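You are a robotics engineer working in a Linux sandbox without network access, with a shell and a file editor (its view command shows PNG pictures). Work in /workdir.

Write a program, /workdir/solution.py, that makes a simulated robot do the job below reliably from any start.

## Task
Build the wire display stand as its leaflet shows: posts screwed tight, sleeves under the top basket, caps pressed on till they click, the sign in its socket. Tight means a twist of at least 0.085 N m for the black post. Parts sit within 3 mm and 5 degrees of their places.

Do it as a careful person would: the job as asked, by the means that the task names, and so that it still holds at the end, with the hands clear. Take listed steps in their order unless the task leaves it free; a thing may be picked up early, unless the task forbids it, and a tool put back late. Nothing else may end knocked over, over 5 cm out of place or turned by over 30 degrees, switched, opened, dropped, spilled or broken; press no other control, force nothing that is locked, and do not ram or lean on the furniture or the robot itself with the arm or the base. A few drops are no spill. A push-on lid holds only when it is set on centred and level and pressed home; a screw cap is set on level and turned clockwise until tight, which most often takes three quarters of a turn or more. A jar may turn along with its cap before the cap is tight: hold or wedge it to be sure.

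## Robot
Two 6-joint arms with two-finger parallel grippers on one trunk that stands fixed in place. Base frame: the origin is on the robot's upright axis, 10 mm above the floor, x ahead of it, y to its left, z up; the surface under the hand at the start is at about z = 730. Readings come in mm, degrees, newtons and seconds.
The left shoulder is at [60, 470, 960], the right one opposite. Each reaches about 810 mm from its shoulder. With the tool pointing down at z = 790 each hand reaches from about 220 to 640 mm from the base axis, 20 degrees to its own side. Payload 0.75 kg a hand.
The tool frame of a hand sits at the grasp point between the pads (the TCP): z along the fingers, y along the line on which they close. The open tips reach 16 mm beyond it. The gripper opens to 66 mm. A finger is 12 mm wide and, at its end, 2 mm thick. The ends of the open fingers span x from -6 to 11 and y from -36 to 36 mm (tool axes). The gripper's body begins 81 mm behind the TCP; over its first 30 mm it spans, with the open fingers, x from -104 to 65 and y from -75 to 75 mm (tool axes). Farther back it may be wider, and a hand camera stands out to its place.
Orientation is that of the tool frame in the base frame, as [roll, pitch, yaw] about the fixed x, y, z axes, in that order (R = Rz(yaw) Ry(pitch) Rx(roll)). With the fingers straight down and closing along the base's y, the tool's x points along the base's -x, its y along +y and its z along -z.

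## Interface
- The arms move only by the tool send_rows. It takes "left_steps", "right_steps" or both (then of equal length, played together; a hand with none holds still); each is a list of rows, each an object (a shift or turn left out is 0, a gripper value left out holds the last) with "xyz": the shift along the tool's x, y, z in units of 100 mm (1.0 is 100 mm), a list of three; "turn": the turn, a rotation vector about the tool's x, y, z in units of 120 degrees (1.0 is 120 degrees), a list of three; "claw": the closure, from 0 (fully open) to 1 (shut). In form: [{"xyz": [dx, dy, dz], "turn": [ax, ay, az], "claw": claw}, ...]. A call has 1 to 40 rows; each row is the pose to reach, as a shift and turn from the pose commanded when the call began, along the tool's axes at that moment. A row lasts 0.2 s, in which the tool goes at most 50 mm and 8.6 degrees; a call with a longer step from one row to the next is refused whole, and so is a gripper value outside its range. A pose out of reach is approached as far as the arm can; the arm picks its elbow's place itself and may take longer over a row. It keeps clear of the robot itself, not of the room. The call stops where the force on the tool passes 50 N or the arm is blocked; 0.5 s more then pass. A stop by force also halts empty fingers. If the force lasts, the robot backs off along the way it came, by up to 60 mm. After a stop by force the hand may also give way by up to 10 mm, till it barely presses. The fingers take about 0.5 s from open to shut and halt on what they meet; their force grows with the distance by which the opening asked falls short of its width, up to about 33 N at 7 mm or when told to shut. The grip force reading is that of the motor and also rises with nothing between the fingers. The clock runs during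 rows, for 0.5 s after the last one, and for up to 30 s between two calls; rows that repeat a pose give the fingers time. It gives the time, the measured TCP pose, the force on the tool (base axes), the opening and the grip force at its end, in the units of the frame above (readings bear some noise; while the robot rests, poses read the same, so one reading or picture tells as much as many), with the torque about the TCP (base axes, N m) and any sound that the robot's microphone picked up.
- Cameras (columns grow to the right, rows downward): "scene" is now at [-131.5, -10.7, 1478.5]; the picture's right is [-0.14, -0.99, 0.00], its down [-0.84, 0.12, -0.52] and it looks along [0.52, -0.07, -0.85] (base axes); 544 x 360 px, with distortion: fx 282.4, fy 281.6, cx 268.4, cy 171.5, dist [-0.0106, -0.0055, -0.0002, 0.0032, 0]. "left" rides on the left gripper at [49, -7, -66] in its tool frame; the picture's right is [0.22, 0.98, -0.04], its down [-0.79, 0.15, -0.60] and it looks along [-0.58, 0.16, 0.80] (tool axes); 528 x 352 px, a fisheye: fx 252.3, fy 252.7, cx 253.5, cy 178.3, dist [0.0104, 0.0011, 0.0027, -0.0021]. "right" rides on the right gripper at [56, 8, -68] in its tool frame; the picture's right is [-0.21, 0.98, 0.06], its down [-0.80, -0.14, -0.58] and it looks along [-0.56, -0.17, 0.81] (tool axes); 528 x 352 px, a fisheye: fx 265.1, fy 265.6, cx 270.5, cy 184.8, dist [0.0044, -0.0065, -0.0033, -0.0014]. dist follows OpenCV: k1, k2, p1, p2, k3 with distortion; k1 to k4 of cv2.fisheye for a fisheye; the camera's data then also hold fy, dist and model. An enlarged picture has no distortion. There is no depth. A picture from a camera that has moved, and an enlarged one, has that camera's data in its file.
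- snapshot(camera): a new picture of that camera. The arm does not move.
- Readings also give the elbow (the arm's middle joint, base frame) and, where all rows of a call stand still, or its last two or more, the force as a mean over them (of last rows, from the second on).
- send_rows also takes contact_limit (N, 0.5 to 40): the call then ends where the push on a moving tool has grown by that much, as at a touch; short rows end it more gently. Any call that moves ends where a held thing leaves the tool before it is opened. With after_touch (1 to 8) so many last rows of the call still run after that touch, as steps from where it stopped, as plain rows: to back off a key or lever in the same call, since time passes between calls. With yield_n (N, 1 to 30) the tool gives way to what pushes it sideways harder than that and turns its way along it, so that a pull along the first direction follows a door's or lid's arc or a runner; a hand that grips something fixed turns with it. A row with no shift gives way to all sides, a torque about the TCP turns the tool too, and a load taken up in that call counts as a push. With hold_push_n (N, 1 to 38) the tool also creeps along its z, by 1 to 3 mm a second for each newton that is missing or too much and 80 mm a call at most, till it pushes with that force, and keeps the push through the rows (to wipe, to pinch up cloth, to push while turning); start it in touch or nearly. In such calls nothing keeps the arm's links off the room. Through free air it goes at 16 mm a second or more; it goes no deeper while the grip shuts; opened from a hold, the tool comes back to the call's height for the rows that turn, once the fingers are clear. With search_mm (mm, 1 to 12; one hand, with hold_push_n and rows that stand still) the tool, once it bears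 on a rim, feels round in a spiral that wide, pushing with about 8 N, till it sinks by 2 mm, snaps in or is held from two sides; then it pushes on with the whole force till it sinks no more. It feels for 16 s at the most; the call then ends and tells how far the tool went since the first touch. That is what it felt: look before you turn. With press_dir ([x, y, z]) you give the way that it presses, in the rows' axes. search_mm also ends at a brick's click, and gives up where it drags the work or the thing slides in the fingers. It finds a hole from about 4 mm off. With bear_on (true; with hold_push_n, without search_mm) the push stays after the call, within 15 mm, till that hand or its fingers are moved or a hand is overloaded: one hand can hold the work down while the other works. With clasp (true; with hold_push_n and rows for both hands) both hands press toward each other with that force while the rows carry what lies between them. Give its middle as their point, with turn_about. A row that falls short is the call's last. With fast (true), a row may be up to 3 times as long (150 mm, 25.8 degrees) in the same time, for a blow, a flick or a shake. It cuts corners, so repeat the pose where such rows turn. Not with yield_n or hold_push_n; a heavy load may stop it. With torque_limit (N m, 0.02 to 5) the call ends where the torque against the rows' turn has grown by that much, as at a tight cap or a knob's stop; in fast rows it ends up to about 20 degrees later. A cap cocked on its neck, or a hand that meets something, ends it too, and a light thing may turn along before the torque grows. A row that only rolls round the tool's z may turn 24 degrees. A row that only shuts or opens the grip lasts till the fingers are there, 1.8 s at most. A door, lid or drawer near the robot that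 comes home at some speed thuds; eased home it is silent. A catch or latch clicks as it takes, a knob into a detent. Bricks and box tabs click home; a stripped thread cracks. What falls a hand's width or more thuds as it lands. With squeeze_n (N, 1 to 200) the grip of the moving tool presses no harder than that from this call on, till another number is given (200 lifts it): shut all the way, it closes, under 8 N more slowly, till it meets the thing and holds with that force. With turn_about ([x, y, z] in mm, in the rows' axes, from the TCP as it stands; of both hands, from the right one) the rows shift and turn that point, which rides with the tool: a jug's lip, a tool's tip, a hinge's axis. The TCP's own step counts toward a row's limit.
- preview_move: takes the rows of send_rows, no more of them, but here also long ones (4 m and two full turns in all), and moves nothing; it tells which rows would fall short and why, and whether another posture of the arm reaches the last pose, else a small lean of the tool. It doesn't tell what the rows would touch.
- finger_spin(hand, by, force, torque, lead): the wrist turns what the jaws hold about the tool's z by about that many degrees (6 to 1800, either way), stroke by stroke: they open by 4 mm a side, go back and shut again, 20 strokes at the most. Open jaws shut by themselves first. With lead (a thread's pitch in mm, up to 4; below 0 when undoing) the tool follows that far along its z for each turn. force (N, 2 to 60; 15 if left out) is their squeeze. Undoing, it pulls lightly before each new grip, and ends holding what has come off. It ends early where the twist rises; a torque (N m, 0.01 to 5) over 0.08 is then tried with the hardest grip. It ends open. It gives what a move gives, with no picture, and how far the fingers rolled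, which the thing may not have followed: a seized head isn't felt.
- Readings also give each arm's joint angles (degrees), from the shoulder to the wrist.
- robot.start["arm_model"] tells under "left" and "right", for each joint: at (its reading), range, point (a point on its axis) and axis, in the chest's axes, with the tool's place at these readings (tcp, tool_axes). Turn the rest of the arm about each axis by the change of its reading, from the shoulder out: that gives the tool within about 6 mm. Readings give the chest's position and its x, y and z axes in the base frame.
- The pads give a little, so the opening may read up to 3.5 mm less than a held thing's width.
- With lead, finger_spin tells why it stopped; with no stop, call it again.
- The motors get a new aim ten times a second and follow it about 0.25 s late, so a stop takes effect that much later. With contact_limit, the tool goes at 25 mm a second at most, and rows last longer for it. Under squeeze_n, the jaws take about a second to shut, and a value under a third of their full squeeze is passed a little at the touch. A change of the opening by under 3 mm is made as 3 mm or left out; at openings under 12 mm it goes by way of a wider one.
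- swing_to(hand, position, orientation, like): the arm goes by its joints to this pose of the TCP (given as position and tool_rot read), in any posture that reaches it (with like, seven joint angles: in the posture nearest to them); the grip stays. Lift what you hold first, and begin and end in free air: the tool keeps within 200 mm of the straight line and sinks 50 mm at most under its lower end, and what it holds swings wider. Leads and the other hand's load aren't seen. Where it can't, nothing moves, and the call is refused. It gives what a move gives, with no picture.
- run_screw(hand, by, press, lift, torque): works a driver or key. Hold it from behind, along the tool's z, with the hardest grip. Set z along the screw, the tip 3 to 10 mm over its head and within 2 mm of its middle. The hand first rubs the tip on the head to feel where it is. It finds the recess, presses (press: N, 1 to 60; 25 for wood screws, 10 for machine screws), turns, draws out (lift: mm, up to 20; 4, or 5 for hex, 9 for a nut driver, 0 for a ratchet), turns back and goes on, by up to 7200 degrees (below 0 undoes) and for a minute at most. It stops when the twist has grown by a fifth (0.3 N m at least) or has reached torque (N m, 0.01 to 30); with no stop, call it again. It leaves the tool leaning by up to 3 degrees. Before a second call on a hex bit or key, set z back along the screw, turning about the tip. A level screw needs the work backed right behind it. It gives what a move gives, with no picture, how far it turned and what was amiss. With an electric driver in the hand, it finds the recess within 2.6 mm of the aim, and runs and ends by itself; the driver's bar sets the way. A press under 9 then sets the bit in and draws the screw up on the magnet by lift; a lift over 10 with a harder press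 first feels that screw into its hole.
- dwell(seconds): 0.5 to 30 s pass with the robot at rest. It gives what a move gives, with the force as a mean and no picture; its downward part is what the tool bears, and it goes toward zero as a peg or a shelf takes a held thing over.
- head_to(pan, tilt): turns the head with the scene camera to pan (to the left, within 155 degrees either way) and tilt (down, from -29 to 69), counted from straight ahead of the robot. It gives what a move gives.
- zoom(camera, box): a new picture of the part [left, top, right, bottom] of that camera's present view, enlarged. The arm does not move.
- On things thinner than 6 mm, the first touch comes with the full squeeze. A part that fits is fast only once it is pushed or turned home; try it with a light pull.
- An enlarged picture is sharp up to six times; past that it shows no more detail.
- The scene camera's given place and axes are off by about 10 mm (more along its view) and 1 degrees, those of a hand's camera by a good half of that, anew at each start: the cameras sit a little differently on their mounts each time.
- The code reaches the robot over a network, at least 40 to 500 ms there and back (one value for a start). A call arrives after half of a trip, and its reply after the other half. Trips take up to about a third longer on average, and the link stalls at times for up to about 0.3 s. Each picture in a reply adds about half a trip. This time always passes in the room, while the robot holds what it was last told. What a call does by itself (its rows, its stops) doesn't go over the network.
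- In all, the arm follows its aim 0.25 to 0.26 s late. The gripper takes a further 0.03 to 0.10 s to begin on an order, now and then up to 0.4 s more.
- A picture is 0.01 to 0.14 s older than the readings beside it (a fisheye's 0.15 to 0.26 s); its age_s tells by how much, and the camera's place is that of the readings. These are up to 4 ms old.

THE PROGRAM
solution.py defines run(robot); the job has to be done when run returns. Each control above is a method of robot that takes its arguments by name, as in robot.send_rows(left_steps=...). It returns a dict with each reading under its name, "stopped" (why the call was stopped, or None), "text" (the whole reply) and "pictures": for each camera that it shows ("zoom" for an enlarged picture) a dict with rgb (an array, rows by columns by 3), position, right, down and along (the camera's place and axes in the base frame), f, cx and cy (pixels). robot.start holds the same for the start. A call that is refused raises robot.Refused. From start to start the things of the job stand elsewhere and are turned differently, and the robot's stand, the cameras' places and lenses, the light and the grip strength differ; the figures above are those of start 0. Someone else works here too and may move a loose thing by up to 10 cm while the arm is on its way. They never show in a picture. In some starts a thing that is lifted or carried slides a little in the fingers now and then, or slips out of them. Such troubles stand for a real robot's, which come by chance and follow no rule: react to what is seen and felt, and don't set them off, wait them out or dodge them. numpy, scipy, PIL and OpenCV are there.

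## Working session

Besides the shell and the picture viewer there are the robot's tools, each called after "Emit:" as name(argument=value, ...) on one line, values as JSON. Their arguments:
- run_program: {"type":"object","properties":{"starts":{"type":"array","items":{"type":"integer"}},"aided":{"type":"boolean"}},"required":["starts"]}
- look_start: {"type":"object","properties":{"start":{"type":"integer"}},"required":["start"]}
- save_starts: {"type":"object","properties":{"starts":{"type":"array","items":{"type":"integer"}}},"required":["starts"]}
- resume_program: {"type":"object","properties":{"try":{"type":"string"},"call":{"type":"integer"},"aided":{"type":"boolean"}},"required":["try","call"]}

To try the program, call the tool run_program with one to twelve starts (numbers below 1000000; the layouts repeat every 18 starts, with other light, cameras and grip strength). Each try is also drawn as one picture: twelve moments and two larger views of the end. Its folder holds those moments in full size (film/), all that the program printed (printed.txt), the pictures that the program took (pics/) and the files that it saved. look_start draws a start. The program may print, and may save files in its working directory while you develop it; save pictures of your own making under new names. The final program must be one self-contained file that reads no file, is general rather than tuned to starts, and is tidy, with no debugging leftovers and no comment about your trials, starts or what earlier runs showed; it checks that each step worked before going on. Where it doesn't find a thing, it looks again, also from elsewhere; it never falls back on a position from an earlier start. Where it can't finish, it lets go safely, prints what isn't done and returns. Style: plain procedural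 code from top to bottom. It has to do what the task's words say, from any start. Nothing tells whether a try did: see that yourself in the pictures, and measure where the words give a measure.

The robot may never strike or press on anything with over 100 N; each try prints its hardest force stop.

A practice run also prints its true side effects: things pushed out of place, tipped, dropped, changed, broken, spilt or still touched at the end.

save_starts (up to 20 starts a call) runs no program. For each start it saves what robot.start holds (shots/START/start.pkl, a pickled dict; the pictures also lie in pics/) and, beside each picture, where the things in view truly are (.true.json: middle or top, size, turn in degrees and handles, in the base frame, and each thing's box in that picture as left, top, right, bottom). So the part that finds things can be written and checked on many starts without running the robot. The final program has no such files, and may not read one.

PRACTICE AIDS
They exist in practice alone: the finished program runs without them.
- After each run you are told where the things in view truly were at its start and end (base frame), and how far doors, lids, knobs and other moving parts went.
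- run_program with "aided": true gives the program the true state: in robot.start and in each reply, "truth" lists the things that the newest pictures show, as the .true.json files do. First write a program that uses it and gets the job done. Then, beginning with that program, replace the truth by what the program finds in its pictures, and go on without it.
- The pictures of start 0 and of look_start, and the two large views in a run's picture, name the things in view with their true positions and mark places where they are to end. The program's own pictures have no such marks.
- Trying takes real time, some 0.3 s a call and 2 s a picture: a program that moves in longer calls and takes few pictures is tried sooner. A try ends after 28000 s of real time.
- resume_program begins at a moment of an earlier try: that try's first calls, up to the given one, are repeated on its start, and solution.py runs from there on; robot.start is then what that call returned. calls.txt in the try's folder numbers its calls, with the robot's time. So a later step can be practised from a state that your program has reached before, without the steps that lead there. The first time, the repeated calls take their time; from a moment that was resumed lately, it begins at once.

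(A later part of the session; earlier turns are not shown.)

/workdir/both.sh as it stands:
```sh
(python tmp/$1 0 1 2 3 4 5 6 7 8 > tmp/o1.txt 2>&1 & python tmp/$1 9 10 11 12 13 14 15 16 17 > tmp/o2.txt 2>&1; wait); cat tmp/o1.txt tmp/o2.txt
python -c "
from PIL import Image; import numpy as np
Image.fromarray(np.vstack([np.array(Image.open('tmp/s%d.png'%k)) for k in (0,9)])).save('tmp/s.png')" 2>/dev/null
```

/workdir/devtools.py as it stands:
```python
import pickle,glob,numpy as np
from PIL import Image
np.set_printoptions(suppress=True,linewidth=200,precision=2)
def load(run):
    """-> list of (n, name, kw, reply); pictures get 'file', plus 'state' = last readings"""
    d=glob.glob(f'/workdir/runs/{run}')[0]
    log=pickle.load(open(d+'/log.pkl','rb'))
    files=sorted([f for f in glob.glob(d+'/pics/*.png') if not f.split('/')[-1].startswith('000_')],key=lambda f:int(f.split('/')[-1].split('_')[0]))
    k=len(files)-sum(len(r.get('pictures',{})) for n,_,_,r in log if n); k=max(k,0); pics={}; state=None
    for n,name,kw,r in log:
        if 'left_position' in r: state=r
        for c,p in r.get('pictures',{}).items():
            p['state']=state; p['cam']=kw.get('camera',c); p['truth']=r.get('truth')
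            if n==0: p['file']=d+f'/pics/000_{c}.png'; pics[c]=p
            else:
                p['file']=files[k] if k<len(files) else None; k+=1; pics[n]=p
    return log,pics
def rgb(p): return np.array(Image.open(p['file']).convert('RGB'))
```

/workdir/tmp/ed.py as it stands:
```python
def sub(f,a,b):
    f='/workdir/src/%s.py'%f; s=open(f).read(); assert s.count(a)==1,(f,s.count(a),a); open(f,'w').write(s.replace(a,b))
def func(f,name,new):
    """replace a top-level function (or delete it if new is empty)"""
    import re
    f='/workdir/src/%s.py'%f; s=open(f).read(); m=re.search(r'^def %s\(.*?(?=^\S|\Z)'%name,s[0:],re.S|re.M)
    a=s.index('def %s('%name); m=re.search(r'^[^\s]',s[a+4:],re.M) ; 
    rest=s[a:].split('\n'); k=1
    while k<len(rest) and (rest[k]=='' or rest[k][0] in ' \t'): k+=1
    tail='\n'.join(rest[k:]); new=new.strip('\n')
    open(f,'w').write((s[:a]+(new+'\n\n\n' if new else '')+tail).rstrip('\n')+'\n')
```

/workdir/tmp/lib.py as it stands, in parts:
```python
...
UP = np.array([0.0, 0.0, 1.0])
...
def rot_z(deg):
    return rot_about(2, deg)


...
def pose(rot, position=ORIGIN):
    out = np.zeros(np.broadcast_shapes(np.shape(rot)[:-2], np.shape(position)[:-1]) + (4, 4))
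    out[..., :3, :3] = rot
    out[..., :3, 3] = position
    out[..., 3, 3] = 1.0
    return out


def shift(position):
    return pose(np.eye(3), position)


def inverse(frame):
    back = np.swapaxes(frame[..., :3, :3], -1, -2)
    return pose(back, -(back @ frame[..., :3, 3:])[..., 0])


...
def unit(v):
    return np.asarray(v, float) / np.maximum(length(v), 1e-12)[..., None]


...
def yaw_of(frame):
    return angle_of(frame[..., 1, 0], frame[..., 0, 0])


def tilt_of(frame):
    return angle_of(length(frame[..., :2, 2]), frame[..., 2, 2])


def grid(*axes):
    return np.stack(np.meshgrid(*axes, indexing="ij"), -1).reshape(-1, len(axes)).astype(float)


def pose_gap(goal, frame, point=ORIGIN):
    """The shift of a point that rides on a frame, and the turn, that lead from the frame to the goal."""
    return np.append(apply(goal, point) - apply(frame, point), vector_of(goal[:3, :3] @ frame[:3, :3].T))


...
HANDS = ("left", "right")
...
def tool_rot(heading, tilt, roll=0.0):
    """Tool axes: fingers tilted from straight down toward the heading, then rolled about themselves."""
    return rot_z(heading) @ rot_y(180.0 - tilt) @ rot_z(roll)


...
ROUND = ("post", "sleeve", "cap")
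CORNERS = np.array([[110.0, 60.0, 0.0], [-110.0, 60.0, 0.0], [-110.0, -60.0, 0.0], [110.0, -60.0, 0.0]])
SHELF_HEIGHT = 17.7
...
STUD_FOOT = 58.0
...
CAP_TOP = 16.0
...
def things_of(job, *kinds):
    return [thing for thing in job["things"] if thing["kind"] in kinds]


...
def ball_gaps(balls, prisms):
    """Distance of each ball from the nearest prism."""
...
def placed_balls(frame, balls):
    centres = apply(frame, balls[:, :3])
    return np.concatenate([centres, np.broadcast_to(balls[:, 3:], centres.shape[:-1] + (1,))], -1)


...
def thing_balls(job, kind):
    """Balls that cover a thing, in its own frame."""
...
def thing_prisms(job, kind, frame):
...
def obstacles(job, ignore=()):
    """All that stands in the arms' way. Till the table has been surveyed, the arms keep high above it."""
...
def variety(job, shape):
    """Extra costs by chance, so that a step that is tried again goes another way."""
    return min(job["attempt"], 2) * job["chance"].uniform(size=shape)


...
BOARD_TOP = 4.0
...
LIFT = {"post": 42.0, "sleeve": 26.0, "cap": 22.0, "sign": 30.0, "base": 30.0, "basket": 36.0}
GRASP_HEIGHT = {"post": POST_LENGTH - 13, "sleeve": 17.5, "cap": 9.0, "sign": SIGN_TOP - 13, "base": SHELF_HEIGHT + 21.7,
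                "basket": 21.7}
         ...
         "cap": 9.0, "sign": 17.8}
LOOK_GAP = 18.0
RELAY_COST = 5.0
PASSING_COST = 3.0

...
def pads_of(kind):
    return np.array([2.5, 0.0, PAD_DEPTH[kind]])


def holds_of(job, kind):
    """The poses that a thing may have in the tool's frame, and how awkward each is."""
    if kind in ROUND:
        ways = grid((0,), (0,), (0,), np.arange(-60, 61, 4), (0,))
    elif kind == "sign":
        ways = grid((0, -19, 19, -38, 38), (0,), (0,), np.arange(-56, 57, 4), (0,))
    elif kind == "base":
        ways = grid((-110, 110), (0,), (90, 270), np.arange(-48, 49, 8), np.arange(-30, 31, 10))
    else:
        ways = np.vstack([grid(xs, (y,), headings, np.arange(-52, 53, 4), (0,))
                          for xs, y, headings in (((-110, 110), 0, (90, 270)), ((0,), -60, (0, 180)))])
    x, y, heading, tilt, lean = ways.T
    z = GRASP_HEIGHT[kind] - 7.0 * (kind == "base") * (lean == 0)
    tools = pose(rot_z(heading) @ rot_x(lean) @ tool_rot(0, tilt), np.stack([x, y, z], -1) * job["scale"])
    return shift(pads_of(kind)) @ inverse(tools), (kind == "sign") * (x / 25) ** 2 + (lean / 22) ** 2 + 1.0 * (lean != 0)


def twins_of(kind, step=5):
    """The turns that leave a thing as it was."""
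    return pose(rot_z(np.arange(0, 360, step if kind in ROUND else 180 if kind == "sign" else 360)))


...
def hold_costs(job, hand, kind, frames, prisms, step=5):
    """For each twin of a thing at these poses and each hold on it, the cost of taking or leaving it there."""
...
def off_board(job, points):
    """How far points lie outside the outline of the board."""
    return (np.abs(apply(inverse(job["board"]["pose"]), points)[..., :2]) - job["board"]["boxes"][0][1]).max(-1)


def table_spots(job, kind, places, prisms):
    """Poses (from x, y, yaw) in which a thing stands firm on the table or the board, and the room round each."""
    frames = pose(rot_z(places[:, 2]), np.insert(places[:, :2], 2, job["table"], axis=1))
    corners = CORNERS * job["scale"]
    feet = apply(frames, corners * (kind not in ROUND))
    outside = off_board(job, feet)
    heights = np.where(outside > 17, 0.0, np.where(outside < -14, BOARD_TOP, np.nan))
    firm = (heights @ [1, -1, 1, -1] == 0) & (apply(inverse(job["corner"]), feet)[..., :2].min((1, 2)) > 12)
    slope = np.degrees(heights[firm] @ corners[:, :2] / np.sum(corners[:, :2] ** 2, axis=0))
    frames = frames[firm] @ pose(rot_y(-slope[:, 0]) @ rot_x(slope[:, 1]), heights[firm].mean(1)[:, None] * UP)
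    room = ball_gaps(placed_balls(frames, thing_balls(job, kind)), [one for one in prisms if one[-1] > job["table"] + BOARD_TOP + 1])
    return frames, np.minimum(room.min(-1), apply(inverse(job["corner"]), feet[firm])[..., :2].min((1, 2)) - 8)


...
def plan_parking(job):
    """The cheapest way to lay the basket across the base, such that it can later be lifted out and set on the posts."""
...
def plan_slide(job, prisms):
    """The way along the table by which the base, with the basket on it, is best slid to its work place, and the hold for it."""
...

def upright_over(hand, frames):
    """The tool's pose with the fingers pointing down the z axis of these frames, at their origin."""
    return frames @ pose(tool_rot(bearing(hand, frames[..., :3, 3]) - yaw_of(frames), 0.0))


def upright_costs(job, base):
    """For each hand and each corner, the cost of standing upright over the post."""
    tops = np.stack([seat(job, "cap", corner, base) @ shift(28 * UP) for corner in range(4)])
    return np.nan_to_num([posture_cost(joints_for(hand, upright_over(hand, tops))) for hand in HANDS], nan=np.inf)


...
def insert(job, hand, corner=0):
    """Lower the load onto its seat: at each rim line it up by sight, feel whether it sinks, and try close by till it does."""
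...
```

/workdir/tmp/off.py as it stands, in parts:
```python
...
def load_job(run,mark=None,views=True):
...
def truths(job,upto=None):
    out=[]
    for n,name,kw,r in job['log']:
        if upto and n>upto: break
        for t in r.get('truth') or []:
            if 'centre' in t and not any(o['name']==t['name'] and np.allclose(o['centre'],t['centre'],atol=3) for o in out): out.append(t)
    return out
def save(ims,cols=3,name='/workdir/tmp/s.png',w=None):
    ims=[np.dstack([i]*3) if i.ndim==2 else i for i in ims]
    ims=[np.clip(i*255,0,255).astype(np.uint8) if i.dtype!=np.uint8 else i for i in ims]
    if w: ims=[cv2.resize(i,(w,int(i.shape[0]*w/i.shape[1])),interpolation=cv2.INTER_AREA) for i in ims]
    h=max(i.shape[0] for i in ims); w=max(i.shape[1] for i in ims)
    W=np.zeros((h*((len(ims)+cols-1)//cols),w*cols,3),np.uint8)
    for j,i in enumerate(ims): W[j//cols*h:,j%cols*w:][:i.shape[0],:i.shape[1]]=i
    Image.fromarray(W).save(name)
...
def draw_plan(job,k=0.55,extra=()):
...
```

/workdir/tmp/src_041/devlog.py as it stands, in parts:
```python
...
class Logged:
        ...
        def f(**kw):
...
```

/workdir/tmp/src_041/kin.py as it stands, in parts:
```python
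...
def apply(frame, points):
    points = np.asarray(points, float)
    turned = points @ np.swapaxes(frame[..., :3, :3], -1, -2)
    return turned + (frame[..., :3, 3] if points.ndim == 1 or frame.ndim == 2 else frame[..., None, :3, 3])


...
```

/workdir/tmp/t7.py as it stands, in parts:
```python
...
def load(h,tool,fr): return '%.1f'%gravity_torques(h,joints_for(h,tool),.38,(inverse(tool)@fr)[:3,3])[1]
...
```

View /workdir/tmp/s.png

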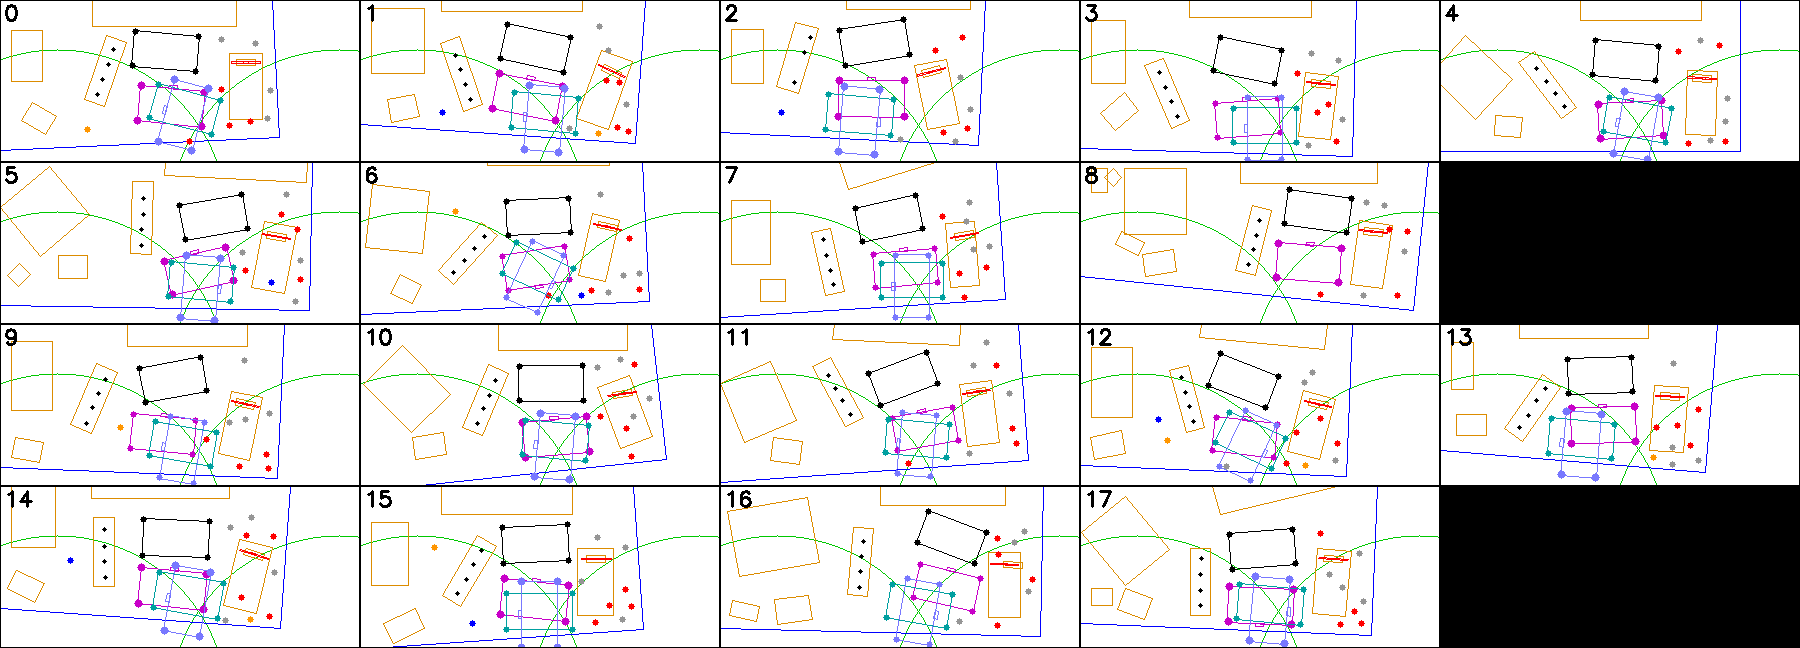

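```bash
cd /workdir/tmp; cat > w3.py <<'EOF'
from off import *
job=load_job('042_start80','survey',False)
posts=sorted(things_of(job,'post'),key=lambda p:p['pose'][0,3])
for p,c in zip(posts,([454.75,136.25],[502.3,115.13],[549.94,92.57],[598.59,70.89])): p['pose'][:2,3]=c
H=[f for f in job['fixtures'] if f['boxes'][0][2]==33][0]; print(H['pose'][:2,3],yaw_of(H['pose']),H['boxes'][0][1])
H['pose']=shift([0.82,24.61,0])@H['pose']@pose(rot_z(-10.63))
print([ (t['name'],t['centre'],t.get('size'),t.get('turn',t.get('yaw'))) for t in truths(job) if 'holder' in t['name']])
fixed = obstacles(job, things_of(job, "base", "basket", "sleeve", "cap"))
frames, room = table_spots(job, "base", grid(np.arange(330, 520, 6), np.arange(-280, 260, 6), np.arange(-125, -54, 5)), fixed)
c=upright_costs(job,frames).min(0).sum(0); ok=np.isfinite(c)
o=np.argsort(-room[ok])[:8]
for k in o: print(frames[ok][k][:3,3],yaw_of(frames[ok][k]).round(),room[ok][k].round(1),c[ok][k].round(1))
fl=frames[ok][(tilt_of(frames[ok])<0.1)]; r=room[ok][(tilt_of(frames[ok])<0.1)]; print(np.sort(r)[-5:], fl[r.argmax()][:3,3],yaw_of(fl[r.argmax()]))
job['work']=fl[r.argmax()]
p=plan_parking(job); job["parking"] = inverse(job["base"]["pose"]) @ p["spot"]; s=plan_slide(job,fixed); print(p['cost'],s['cost'])
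save([draw_plan(job,0.8,[('base',job['work'],(0,160,160)),('base',frames[ok][o[0]],(0,0,255))])],1)
EOF
python w3.py
```

```text
[526.72  79.72] 76.32868957519531 [ 33.57 112.19]
[('post holder', [521.0, 80.0, 757.0], [57.0, 210.0, 31.0], -103.0), ('post holder', [524.0, 104.0, 757.0], [57.0, 210.0, 31.0], -114.0)]
[ 426.   -280.    741.74] -95.0 48.6 0.0
[ 426.   -274.    741.74] -95.0 48.0 0.0
[ 432.   -280.    741.74] -100.0 46.1 0.0
[ 432.   -274.    741.74] -100.0 45.9 0.0
[ 432.   -274.    741.74] -95.0 45.7 0.0
[ 432.   -280.    741.74] -95.0 45.1 0.0
[ 420.   -280.    741.74] -95.0 42.6 0.0
[ 420.   -274.    741.74] -95.0 42.0 0.0
[45.73 45.94 46.14 48.   48.55] [ 426.   -280.    741.74] -95.0
3.5542298434470796 inf
```

View /workdir/tmp/s.png

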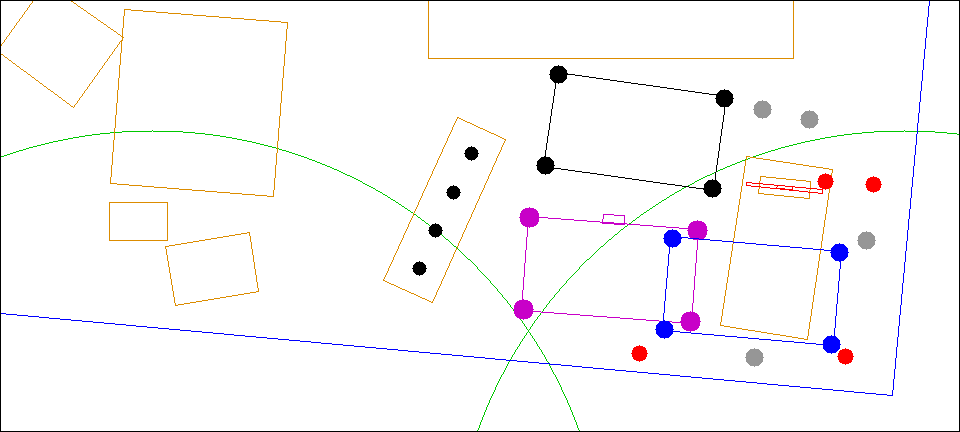

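```bash
cd /workdir/tmp; python - <<'EOF'
s=open('w3.py').read()
s=s.replace("np.arange(-280, 260, 6)","np.arange(-150, 260, 4)").replace("np.arange(330, 520, 6)","np.arange(330, 520, 4)")
s+='''
for k in o[:8]:
    job['work']=frames[ok][k]; p=plan_parking(job); job["parking"] = inverse(job["base"]["pose"]) @ p["spot"]; s=plan_slide(job,fixed); print(p['cost'],s['cost'],s['hand'], upright_costs(job,job['work']).min(0), apply(inverse(job['corner']),apply(job['work'],CORNERS*job['scale']))[:,0].min())
'''
open('w3.py','w').write(s)
EOF
python w3.py; cat ../src/kin.py | sed -n '1,30p;120,190p'
```

```text
[526.72  79.72] 76.32868957519531 [ 33.57 112.19]
[('post holder', [521.0, 80.0, 757.0], [57.0, 210.0, 31.0], -103.0), ('post holder', [524.0, 104.0, 757.0], [57.0, 210.0, 31.0], -114.0)]
[430.   -38.   741.74] -80.0 3.9 1.8
[422.   -34.   741.74] -85.0 3.0 1.6
[430.   -34.   741.74] -80.0 0.3 1.5
[406.   -22.   741.74] -95.0 0.2 1.7
[422.   -30.   741.74] -85.0 -0.6 1.1
[414.   -26.   741.74] -90.0 -0.7 1.3
[434.   -34.   741.74] -80.0 -1.3 2.3
[426.   -30.   741.74] -85.0 -2.3 1.7
[-0.63  0.23  0.3   3.01  3.95] [430.   -38.   741.74] -80.0
2.9096310506404377 11.997252334049389
2.9096310506404377 11.997252334049389 right [0.36 1.39 0.   0.  ] 13.254562277563934
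2.960270483186023 14.811568470237177 right [0.   1.64 0.   0.  ] 12.751440895734618
2.9127243063002632 inf left [0.54 0.93 0.   0.  ] 12.888555802910275
2.80452365653315 inf left [0.   1.71 0.   0.  ] 13.028144134996523
2.9563571180373756 inf left [0.01 1.09 0.   0.  ] 12.385434421081015
2.877849166283224 inf left [0.   1.33 0.   0.  ] 12.453274280718347
2.908208971531062 inf left [0.86 1.42 0.   0.  ] 16.871775513208945
2.9603543507388714 inf left [0.05 1.68 0.   0.  ] 16.36865413137963
"""Builds the wire display stand with two arms and their hand cameras.

Lengths are in mm and angles in degrees. A pose is a 4 x 4 matrix; most functions also take stacks of them.
"""
import cv2
import numpy as np
from scipy import ndimage
from scipy.linalg import block_diag
from scipy.optimize import linear_sum_assignment
from scipy.sparse.csgraph import dijkstra
from scipy.spatial.transform import Rotation


class Trouble(Exception):
    """A step that could not be done."""


# ---------------------------------------------------------------- poses

UP = np.array([0.0, 0.0, 1.0])
ORIGIN = np.zeros(3)


def rot_about(axis, deg):
    i, j = (axis + 1) % 3, (axis + 2) % 3
    out = np.zeros(np.shape(deg) + (3, 3))
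    out[..., axis, axis] = 1.0
    out[..., i, i] = out[..., j, j] = np.cos(np.radians(deg))
    out[..., j, i] = np.sin(np.radians(deg))
    out[..., i, j] = -out[..., j, i]
JOINT_HIGH = np.array([168.0, 69.0, 170.0, 165.0, 118.0, 165.0])
TOOL_IN_LINK = rot_y(90.0)
FULL_OPENING = 66.0


def chain(hand, q):
    """Tool pose, a point on each joint's axis, and the axes, for joint angles q."""
    s = SIDE[hand]
    waist = rot_z(s * q[..., 0])
    elbow = SHOULDER[hand] + waist @ rot_y(q[..., 1]) @ UPPER_ARM
    fore = waist @ rot_y(q[..., 1] + q[..., 2] - 90.0)
    wrist = elbow + FOREARM * fore[..., 0]
    rolled = fore @ rot_x(s * q[..., 3])
    link = rolled @ rot_y(q[..., 4]) @ rot_x(s * q[..., 5])
    shoulder = np.broadcast_to(SHOULDER[hand], elbow.shape)
    points = np.stack([shoulder, shoulder, elbow, wrist, wrist, wrist], -2)
    axes = np.stack([s * waist[..., 2], waist[..., 1], waist[..., 1],
                     s * fore[..., 0], rolled[..., 1], s * link[..., 0]], -2)
    return pose(link @ TOOL_IN_LINK, wrist + HAND_LENGTH * link[..., 0]), points, axes


def forward(hand, q):
    return chain(hand, q)[0]


def jacobian(hand, q, point=ORIGIN):
    """Tool pose, and the shift of a point on the tool and its turn for one degree of each joint."""
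    tool, points, axes = chain(hand, q)
    return tool, np.vstack([np.radians(np.cross(axes, apply(tool, point) - points)).T, axes.T])


def joints_for(hand, tool):
    """Joint angles for a tool pose, with the forearm rolled least; NaN where it is out of reach."""
    s = SIDE[hand]
    wrist = tool[..., :3, 3] - HAND_LENGTH * tool[..., :3, 2] - SHOULDER[hand]
    upper, span, crook = length(UPPER_ARM), length(wrist), angle_of(UPPER_ARM[0], UPPER_ARM[2])
    raised = np.arccos(np.clip((upper ** 2 + span ** 2 - FOREARM ** 2) / (2 * upper * span), -1, 1))
    bent = np.arccos(np.clip((span ** 2 - upper ** 2 - FOREARM ** 2) / (2 * upper * FOREARM), -1, 1))
    yaw = angle_of(wrist[..., 1], wrist[..., 0])
    q1 = angle_of(length(wrist[..., :2]), wrist[..., 2]) - np.degrees(raised) - crook
    q2 = np.degrees(bent) + crook
    link = rot_y(90.0 - q1 - q2) @ rot_z(-yaw) @ tool[..., :3, :3] @ TOOL_IN_LINK.T
    q3 = wrap(angle_of(link[..., 1, 0], -link[..., 2, 0]), 180.0)
    link = rot_x(-q3) @ link
    q4 = angle_of(-link[..., 2, 0], link[..., 0, 0])
    q5 = angle_of(-link[..., 1, 2], link[..., 1, 1])
    q = np.stack([s * yaw, q1, q2, s * q3, q4, s * q5], -1)
    return np.where(np.all((q >= JOINT_LOW) & (q <= JOINT_HIGH), -1, keepdims=True), q, np.nan)


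def solve_near(hand, goal, q, point=ORIGIN):
    """Joint angles close to q that bring a point of the tool to its place at the goal pose."""
    weight = np.array([1, 1, 1, 3, 3, 3.0])
    start = q
    for _ in range(12):
        tool, slopes = jacobian(hand, q, point)
        step = np.linalg.lstsq(np.vstack([slopes * weight[:, None], 0.15 * np.eye(6)]),
                               np.append(pose_gap(goal, tool, point) * weight, 0.15 * (start - q)), rcond=None)[0]
        q = np.clip(q + step / max(1.0, np.abs(step).max() / 15), JOINT_LOW - 2, JOINT_HIGH + 2)
        if np.abs(step).max() < 0.005:
            break
    return q


def tool_rot(heading, tilt, roll=0.0):
    """Tool axes: fingers tilted from straight down toward the heading, then rolled about themselves."""
    return rot_z(heading) @ rot_y(180.0 - tilt) @ rot_z(roll)


def bearing(hand, point):
    return angle_of(point[..., 1] - SHOULDER[hand][1], point[..., 0] - SHOULDER[hand][0])
```

```bash
cd /workdir/tmp; cat > tr.py <<'EOF'
"""tr.py RUN a b name... : changes in the true places"""
import sys,pickle,numpy as np
log=pickle.load(open('/workdir/runs/%s/log.pkl'%sys.argv[1],'rb')); a,b=int(sys.argv[2]),int(sys.argv[3]); seen=set()
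for n,name,kw,r in log:
    for t in r.get('truth') or []:
        if 'centre' in t and any(w in t['name'] for w in sys.argv[4:]):
            key=(t['name'],*t['centre'],t.get('turn',t.get('yaw')))
            if key not in seen and a<=n<=b: print(n,*key, t.get('size') if '-s' in sys.argv else '')
            seen.add(key)
EOF
for s in 73 86 85; do python tr.py 042_start$s 150 340 base basket; echo; done;  grep 'fit.*basket' ../runs/042_start73/notes.txt | head -5
```

```text
150 top basket 463.0 99.0 811.0 -100.0 
151 top basket 464.0 99.0 812.0 -100.0 
153 top basket 485.0 47.0 870.0 -88.0 
154 top basket 484.0 46.0 869.0 -87.0 
155 top basket 607.0 78.0 852.0 -12.0 
156 top basket 606.0 77.0 852.0 -12.0 
159 top basket 605.0 79.0 800.0 -12.0 
160 top basket 606.0 78.0 800.0 -12.0 
161 top basket 611.0 75.0 791.0 -11.0 
162 top basket 610.0 76.0 787.0 -11.0 
206 stand base 452.0 52.0 767.0 -91.0 
206 top basket 430.0 52.0 787.0 5.0 
207 stand base 432.0 48.0 767.0 -90.0 
207 top basket 410.0 48.0 787.0 7.0 
208 stand base 430.0 48.0 767.0 -90.0 
208 top basket 408.0 49.0 787.0 7.0 
209 stand base 426.0 45.0 767.0 -91.0 
209 top basket 404.0 45.0 787.0 6.0 
210 stand base 425.0 42.0 768.0 -91.0 
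210 top basket 403.0 43.0 788.0 5.0 
211 stand base 425.0 42.0 767.0 -92.0 
211 top basket 403.0 43.0 787.0 5.0 
231 top basket 402.0 43.0 787.0 5.0 
232 top basket 402.0 43.0 993.0 5.0 
235 top basket 406.0 44.0 850.0 -1.0 
236 top basket 405.0 45.0 850.0 -1.0 
237 top basket 405.0 44.0 851.0 -2.0 
239 top basket 405.0 42.0 802.0 -1.0 
240 top basket 405.0 43.0 788.0 -1.0 
241 top basket 406.0 42.0 787.0 -1.0 
257 stand base 417.0 39.0 767.0 -95.0 
257 top basket 398.0 40.0 787.0 -5.0 
259 stand base 416.0 39.0 767.0 -96.0 
259 top basket 397.0 40.0 787.0 -5.0 
260 top basket 396.0 41.0 787.0 -6.0 
336 stand base 416.0 38.0 767.0 -96.0 
336 top basket 397.0 40.0 787.0 -6.0 

150 top basket 452.0 79.0 818.0 -96.0 
153 top basket 475.0 28.0 873.0 -82.0 
154 top basket 476.0 28.0 874.0 -82.0 
155 top basket 599.0 69.0 860.0 -2.0 
156 top basket 599.0 69.0 859.0 -2.0 
159 top basket 600.0 70.0 809.0 -2.0 
160 top basket 601.0 70.0 798.0 -2.0 
161 top basket 601.0 69.0 797.0 -2.0 
270 stand base 435.0 39.0 776.0 -92.0 
270 top basket 418.0 45.0 797.0 5.0 
271 stand base 430.0 37.0 776.0 -93.0 
271 top basket 413.0 44.0 797.0 4.0 
272 stand base 426.0 36.0 776.0 -93.0 
272 top basket 409.0 42.0 797.0 4.0 
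273 stand base 425.0 36.0 776.0 -93.0 
273 top basket 408.0 42.0 797.0 4.0 
274 stand base 425.0 35.0 776.0 -93.0 
295 top basket 407.0 41.0 1004.0 4.0 
298 top basket 401.0 38.0 858.0 -3.0 
299 top basket 401.0 38.0 859.0 -3.0 
300 top basket 401.0 38.0 860.0 -3.0 
302 top basket 405.0 36.0 810.0 -3.0 
303 top basket 405.0 37.0 798.0 -3.0 
304 top basket 405.0 37.0 797.0 -3.0 
321 stand base 425.0 34.0 776.0 -93.0 
321 top basket 405.0 36.0 797.0 -3.0 
322 stand base 419.0 32.0 776.0 -96.0 
322 top basket 400.0 34.0 797.0 -6.0 

171 top basket 449.0 119.0 746.0 -89.0 
172 top basket 450.0 119.0 810.0 -89.0 
175 top basket 478.0 75.0 864.0 -75.0 
176 top basket 479.0 75.0 865.0 -75.0 
177 top basket 595.0 131.0 850.0 2.0 
178 top basket 596.0 131.0 851.0 2.0 
179 top basket 596.0 131.0 850.0 2.0 
181 top basket 594.0 132.0 801.0 2.0 
182 top basket 594.0 131.0 787.0 2.0 
199 stand base 470.0 197.0 767.0 -67.0 
199 top basket 468.0 181.0 787.0 33.0 
200 stand base 461.0 205.0 767.0 -67.0 
200 top basket 461.0 189.0 787.0 33.0 
201 stand base 461.0 206.0 767.0 -68.0 
201 top basket 460.0 189.0 787.0 33.0 
203 top basket 460.0 190.0 787.0 33.0 

143   fit 143 basket 0.92 984 [-0.2  -0.13 -0.05] [ 0.61 -0.31  0.42]
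146   fit 146 basket 0.94 862 [ 0.02  0.03 -0.02] [-0.15 -0.13  0.22]
152   fit 152 basket 0.96 545 [ 0.16  1.34 -0.01] [-0.08  0.32 -2.84]
158   fit 158 basket 0.76 434 [-0.06  0.17 -0.11] [ 0.06 -0.1  -0.4 ]
165   fit 165 basket 0.72 811 [-0.25  0.18  0.27] [ 3.28  0.08 -0.51]
```

```bash
cd /workdir/tmp; cp ../src/plan.py plan_042.py; python - <<'EOF'
from ed import *
func('plan','holds_of','''
def holds_of(job, kind):
    """The poses that a thing may have in the tool's frame, and how awkward each is."""
    if kind in ROUND:
        ways = grid((0,), (0,), (0,), np.arange(-60, 61, 4))
    elif kind == "sign":
        ways = grid((0, -19, 19, -38, 38), (0,), (0,), np.arange(-56, 57, 4))
    else:
        rails = [((-110, 110), 0, (90, 270))] + [((0,), -60, (0, 180))] * (kind == "basket")
        ways = np.vstack([grid(xs, (y,), headings, np.arange(-52, 53, 4)) for xs, y, headings in rails])
    x, y, heading, tilt = ways.T
    tools = pose(tool_rot(heading, tilt), np.insert(ways[:, :2], 2, GRASP_HEIGHT[kind], axis=1) * job["scale"])
    return shift(pads_of(kind)) @ inverse(tools), (kind == "sign") * (x / 25) ** 2
''')
sub('plan','    x, y, heading, tilt = ways.T\n','    x, _, heading, tilt = ways.T\n')
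sub('plan','"base": SHELF_HEIGHT + 21.7,','"base": SHELF_HEIGHT + 14.7,')
func('plan','table_spots','''
def table_spots(job, kind, places, prisms):
    """Poses (from x, y, yaw) in which a thing stands firm on the table, or a small one on the board, and the room round each."""
    frames = pose(rot_z(places[:, 2]), np.insert(places[:, :2], 2, job["table"], axis=1))
    if kind in ROUND:
        outside = off_board(job, frames[:, :3, 3])
        frames = (shift(np.outer(outside < 0, BOARD_TOP * UP)) @ frames)[(outside > 17) | (outside < -14)]
        prisms = [one for one in prisms if one[-1] > job["table"] + BOARD_TOP + 1]
    feet = apply(inverse(job["corner"]) @ frames, CORNERS * job["scale"] * (kind not in ROUND))
    room = ball_gaps(placed_balls(frames, thing_balls(job, kind)), [one for one in prisms if one[-1] > job["table"] + 1])
    return frames, np.minimum(room.min(-1), feet[..., :2].min((1, 2)) - 6)
''')
sub('plan','''def upright_over(hand, frames):''','''def plan_tug(job, prisms):
    """How the base is best drawn a little way by the stub on a corner, about which it then turns as it likes."""
    start, plans = job["base"]["pose"], []
    balls = np.vstack([thing_balls(job, "base"), placed_balls(job["parking"], thing_balls(job, "basket"))])
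    for corner, turn in grid(range(4), (-30, -15, 0, 15, 30)).astype(int):
        stub = shift((CORNERS[corner] + UP * (STUD_FOOT - CAP_TOP + 1.5)) * job["scale"])
        way = TUG * rot_z(turn) @ unit(pose_gap(job["work"] @ stub, start @ stub)[:3])
        arm = start[:3, :3] @ CORNERS[corner] * job["scale"]
        end = shift(way) @ start @ stub @ pose(rot_z(np.degrees(np.cross(arm, way)[2] / (2.5 * arm @ arm)))) @ inverse(stub)
        room = ball_gaps(placed_balls(end, balls), prisms[1:]).min()
        for hand in HANDS:
            costs = sum(hold_costs(job, hand, "cap", frame @ stub, prisms + thing_prisms(job, "basket", frame @ job["parking"]), 10)
                        for frame in (start, end)) / 2 + (200 / room ** 2 if room > 3 else np.inf) + (turn / 30) ** 2
            twin, hold = np.unravel_index(np.argmin(costs + variety(job, costs.shape)), costs.shape)
            plans.append({"cost": costs.min(), "hand": hand, "path": np.array([start, end]), "way": way,
                          "grasp": stub @ twins_of("cap", 10)[twin] @ inverse(holds_of(job, "cap")[0][hold])})
    return min(plans, key=lambda plan: plan["cost"])


def upright_over(hand, frames):''')
sub('plan','LOOK_GAP = 18.0\n','LOOK_GAP = 18.0\nTUG = 70.0\n')
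EOF
cd ..; ./build.sh; grep -n -A4 'def grid\|def variety' tmp/lib.py; cat > tmp/w4.py <<'EOF'
from off import *
J=pickle.load(open('tmp/jobs.pkl','rb'))
W={0:(426,44,-105),1:(414,44,-95),2:(408,194,-95),3:(372,44,-90),4:(390,2,-100),5:(390,-10,-95),6:(426,68,-115),7:(396,20,-90),9:(390,50,-100),10:(402,8,-95),11:(408,2,-95),12:(402,92,-115),13:(408,188,-95),14:(426,32,-100),15:(372,62,-90),16:(390,-4,-100),17:(396,26,-95)}
def d(p): return '%s%.0f/%d'%(p['hand'][0],p['cost'],180-tilt_of(p.get('tool',p.get('grasp'))))
for s,job in J.items():
    if str(s) not in sys.argv or s not in W: continue
    job['work']=pose(rot_z(W[s][2]),[*W[s][:2],job['table']]); p=plan_parking(job); job['parking']=inverse(job['base']['pose'])@p['spot']
    P=obstacles(job,things_of(job,'base','basket','sleeve','cap')); o=[]
    for k in range(3):
        t0=time.time(); t=plan_tug(job,P); o+=['slide',d(plan_slide(job,P)),' tug',d(t),t['way'][:2].round(),'yaw %.0f |'%yaw_of(t['path'][1])]; job['base']['pose']=t['path'][1]
    print(s,*o[:14],'%.1f'%(time.time()-t0))
EOF
./both.sh w4.py
```

```text
101:def grid(*axes):
102-    return np.stack(np.meshgrid(*axes, indexing="ij"), -1).reshape(-1, len(axes)).astype(float)
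103-
104-
105-def pose_gap(goal, frame, point=ORIGIN):
--
1057:def variety(job, shape):
1058-    """Extra costs by chance, so that a step that is tried again goes another way."""
1059-    return min(job["attempt"], 2) * job["chance"].uniform(size=shape)
1060-
1061-
0 slide linf/52  tug l1/4 [-66. -22.] yaw -82 | slide l7/0  tug l0/0 [-66. -22.] yaw -69 | slide l7/3 1.1
1 slide l11/20  tug l0/8 [-69. -11.] yaw -89 | slide l8/4  tug l0/0 [-69. -11.] yaw -77 | slide l7/12 1.1
2 slide l7/12  tug l0/0 [-67.  20.] yaw -73 | slide l7/4  tug l0/0 [-67.  20.] yaw -67 | slide l6/4 1.1
3 slide l8/8  tug l0/0 [-67. -19.] yaw -88 | slide l7/4  tug l0/0 [-67. -19.] yaw -75 | slide l7/3 1.3
4 slide l8/12  tug l0/4 [-69. -13.] yaw -82 | slide r7/20  tug l0/0 [-69. -13.] yaw -70 | slide r5/16 1.3
5 slide r9/16  tug r0/8 [-68.  16.] yaw -93 | slide r7/4  tug l0/12 [-68.  16.] yaw -83 | slide r6/0 1.3
6 slide l10/8  tug r1/20 [-69.  12.] yaw -100 | slide l9/4  tug r1/12 [-69.  12.] yaw -112 | slide l6/0 1.3
7 slide l8/4  tug l0/0 [-66. -22.] yaw -65 | slide l8/12  tug l0/0 [-66. -22.] yaw -54 | slide r8/32 1.2
9 slide l8/4  tug l0/0 [-70.  -5.] yaw -68 | slide l8/12  tug l0/0 [-70.  -5.] yaw -59 | slide r7/32 1.3
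10 slide r8/24  tug l1/4 [-67. -22.] yaw -77 | slide r6/20  tug l0/0 [-70.   7.] yaw -68 | slide r4/12 1.3
11 slide l8/8  tug l0/0 [-70.  -7.] yaw -59 | slide l8/4  tug l0/0 [-49. -50.] yaw -49 | slide r4/24 1.2
12 slide l8/12  tug l1/12 [-70.  -6.] yaw -119 | slide l7/4  tug l1/3 [-70.  -2.] yaw -106 | slide l6/3 1.3
13 slide linf/4  tug l2/28 [-70.   3.] yaw -100 | slide l9/28  tug l1/12 [-64.  28.] yaw -113 | slide l6/12 1.2
14 slide l9/12  tug l0/4 [-69. -14.] yaw -79 | slide l8/3  tug l0/0 [-69. -14.] yaw -68 | slide r6/28 1.1
15 slide l12/32  tug r2/24 [-68.  15.] yaw -100 | slide r9/28  tug l1/4 [-70.  -8.] yaw -87 | slide r7/16 1.3
16 slide r8/0  tug r0/12 [-61.  33.] yaw -121 | slide r7/8  tug r0/4 [-61.  33.] yaw -134 | slide r7/8 1.2
17 slide l7/8  tug l0/0 [-70.  -7.] yaw -74 | slide l7/8  tug r0/8 [-70.  -7.] yaw -86 | slide l5/0 1.5
```

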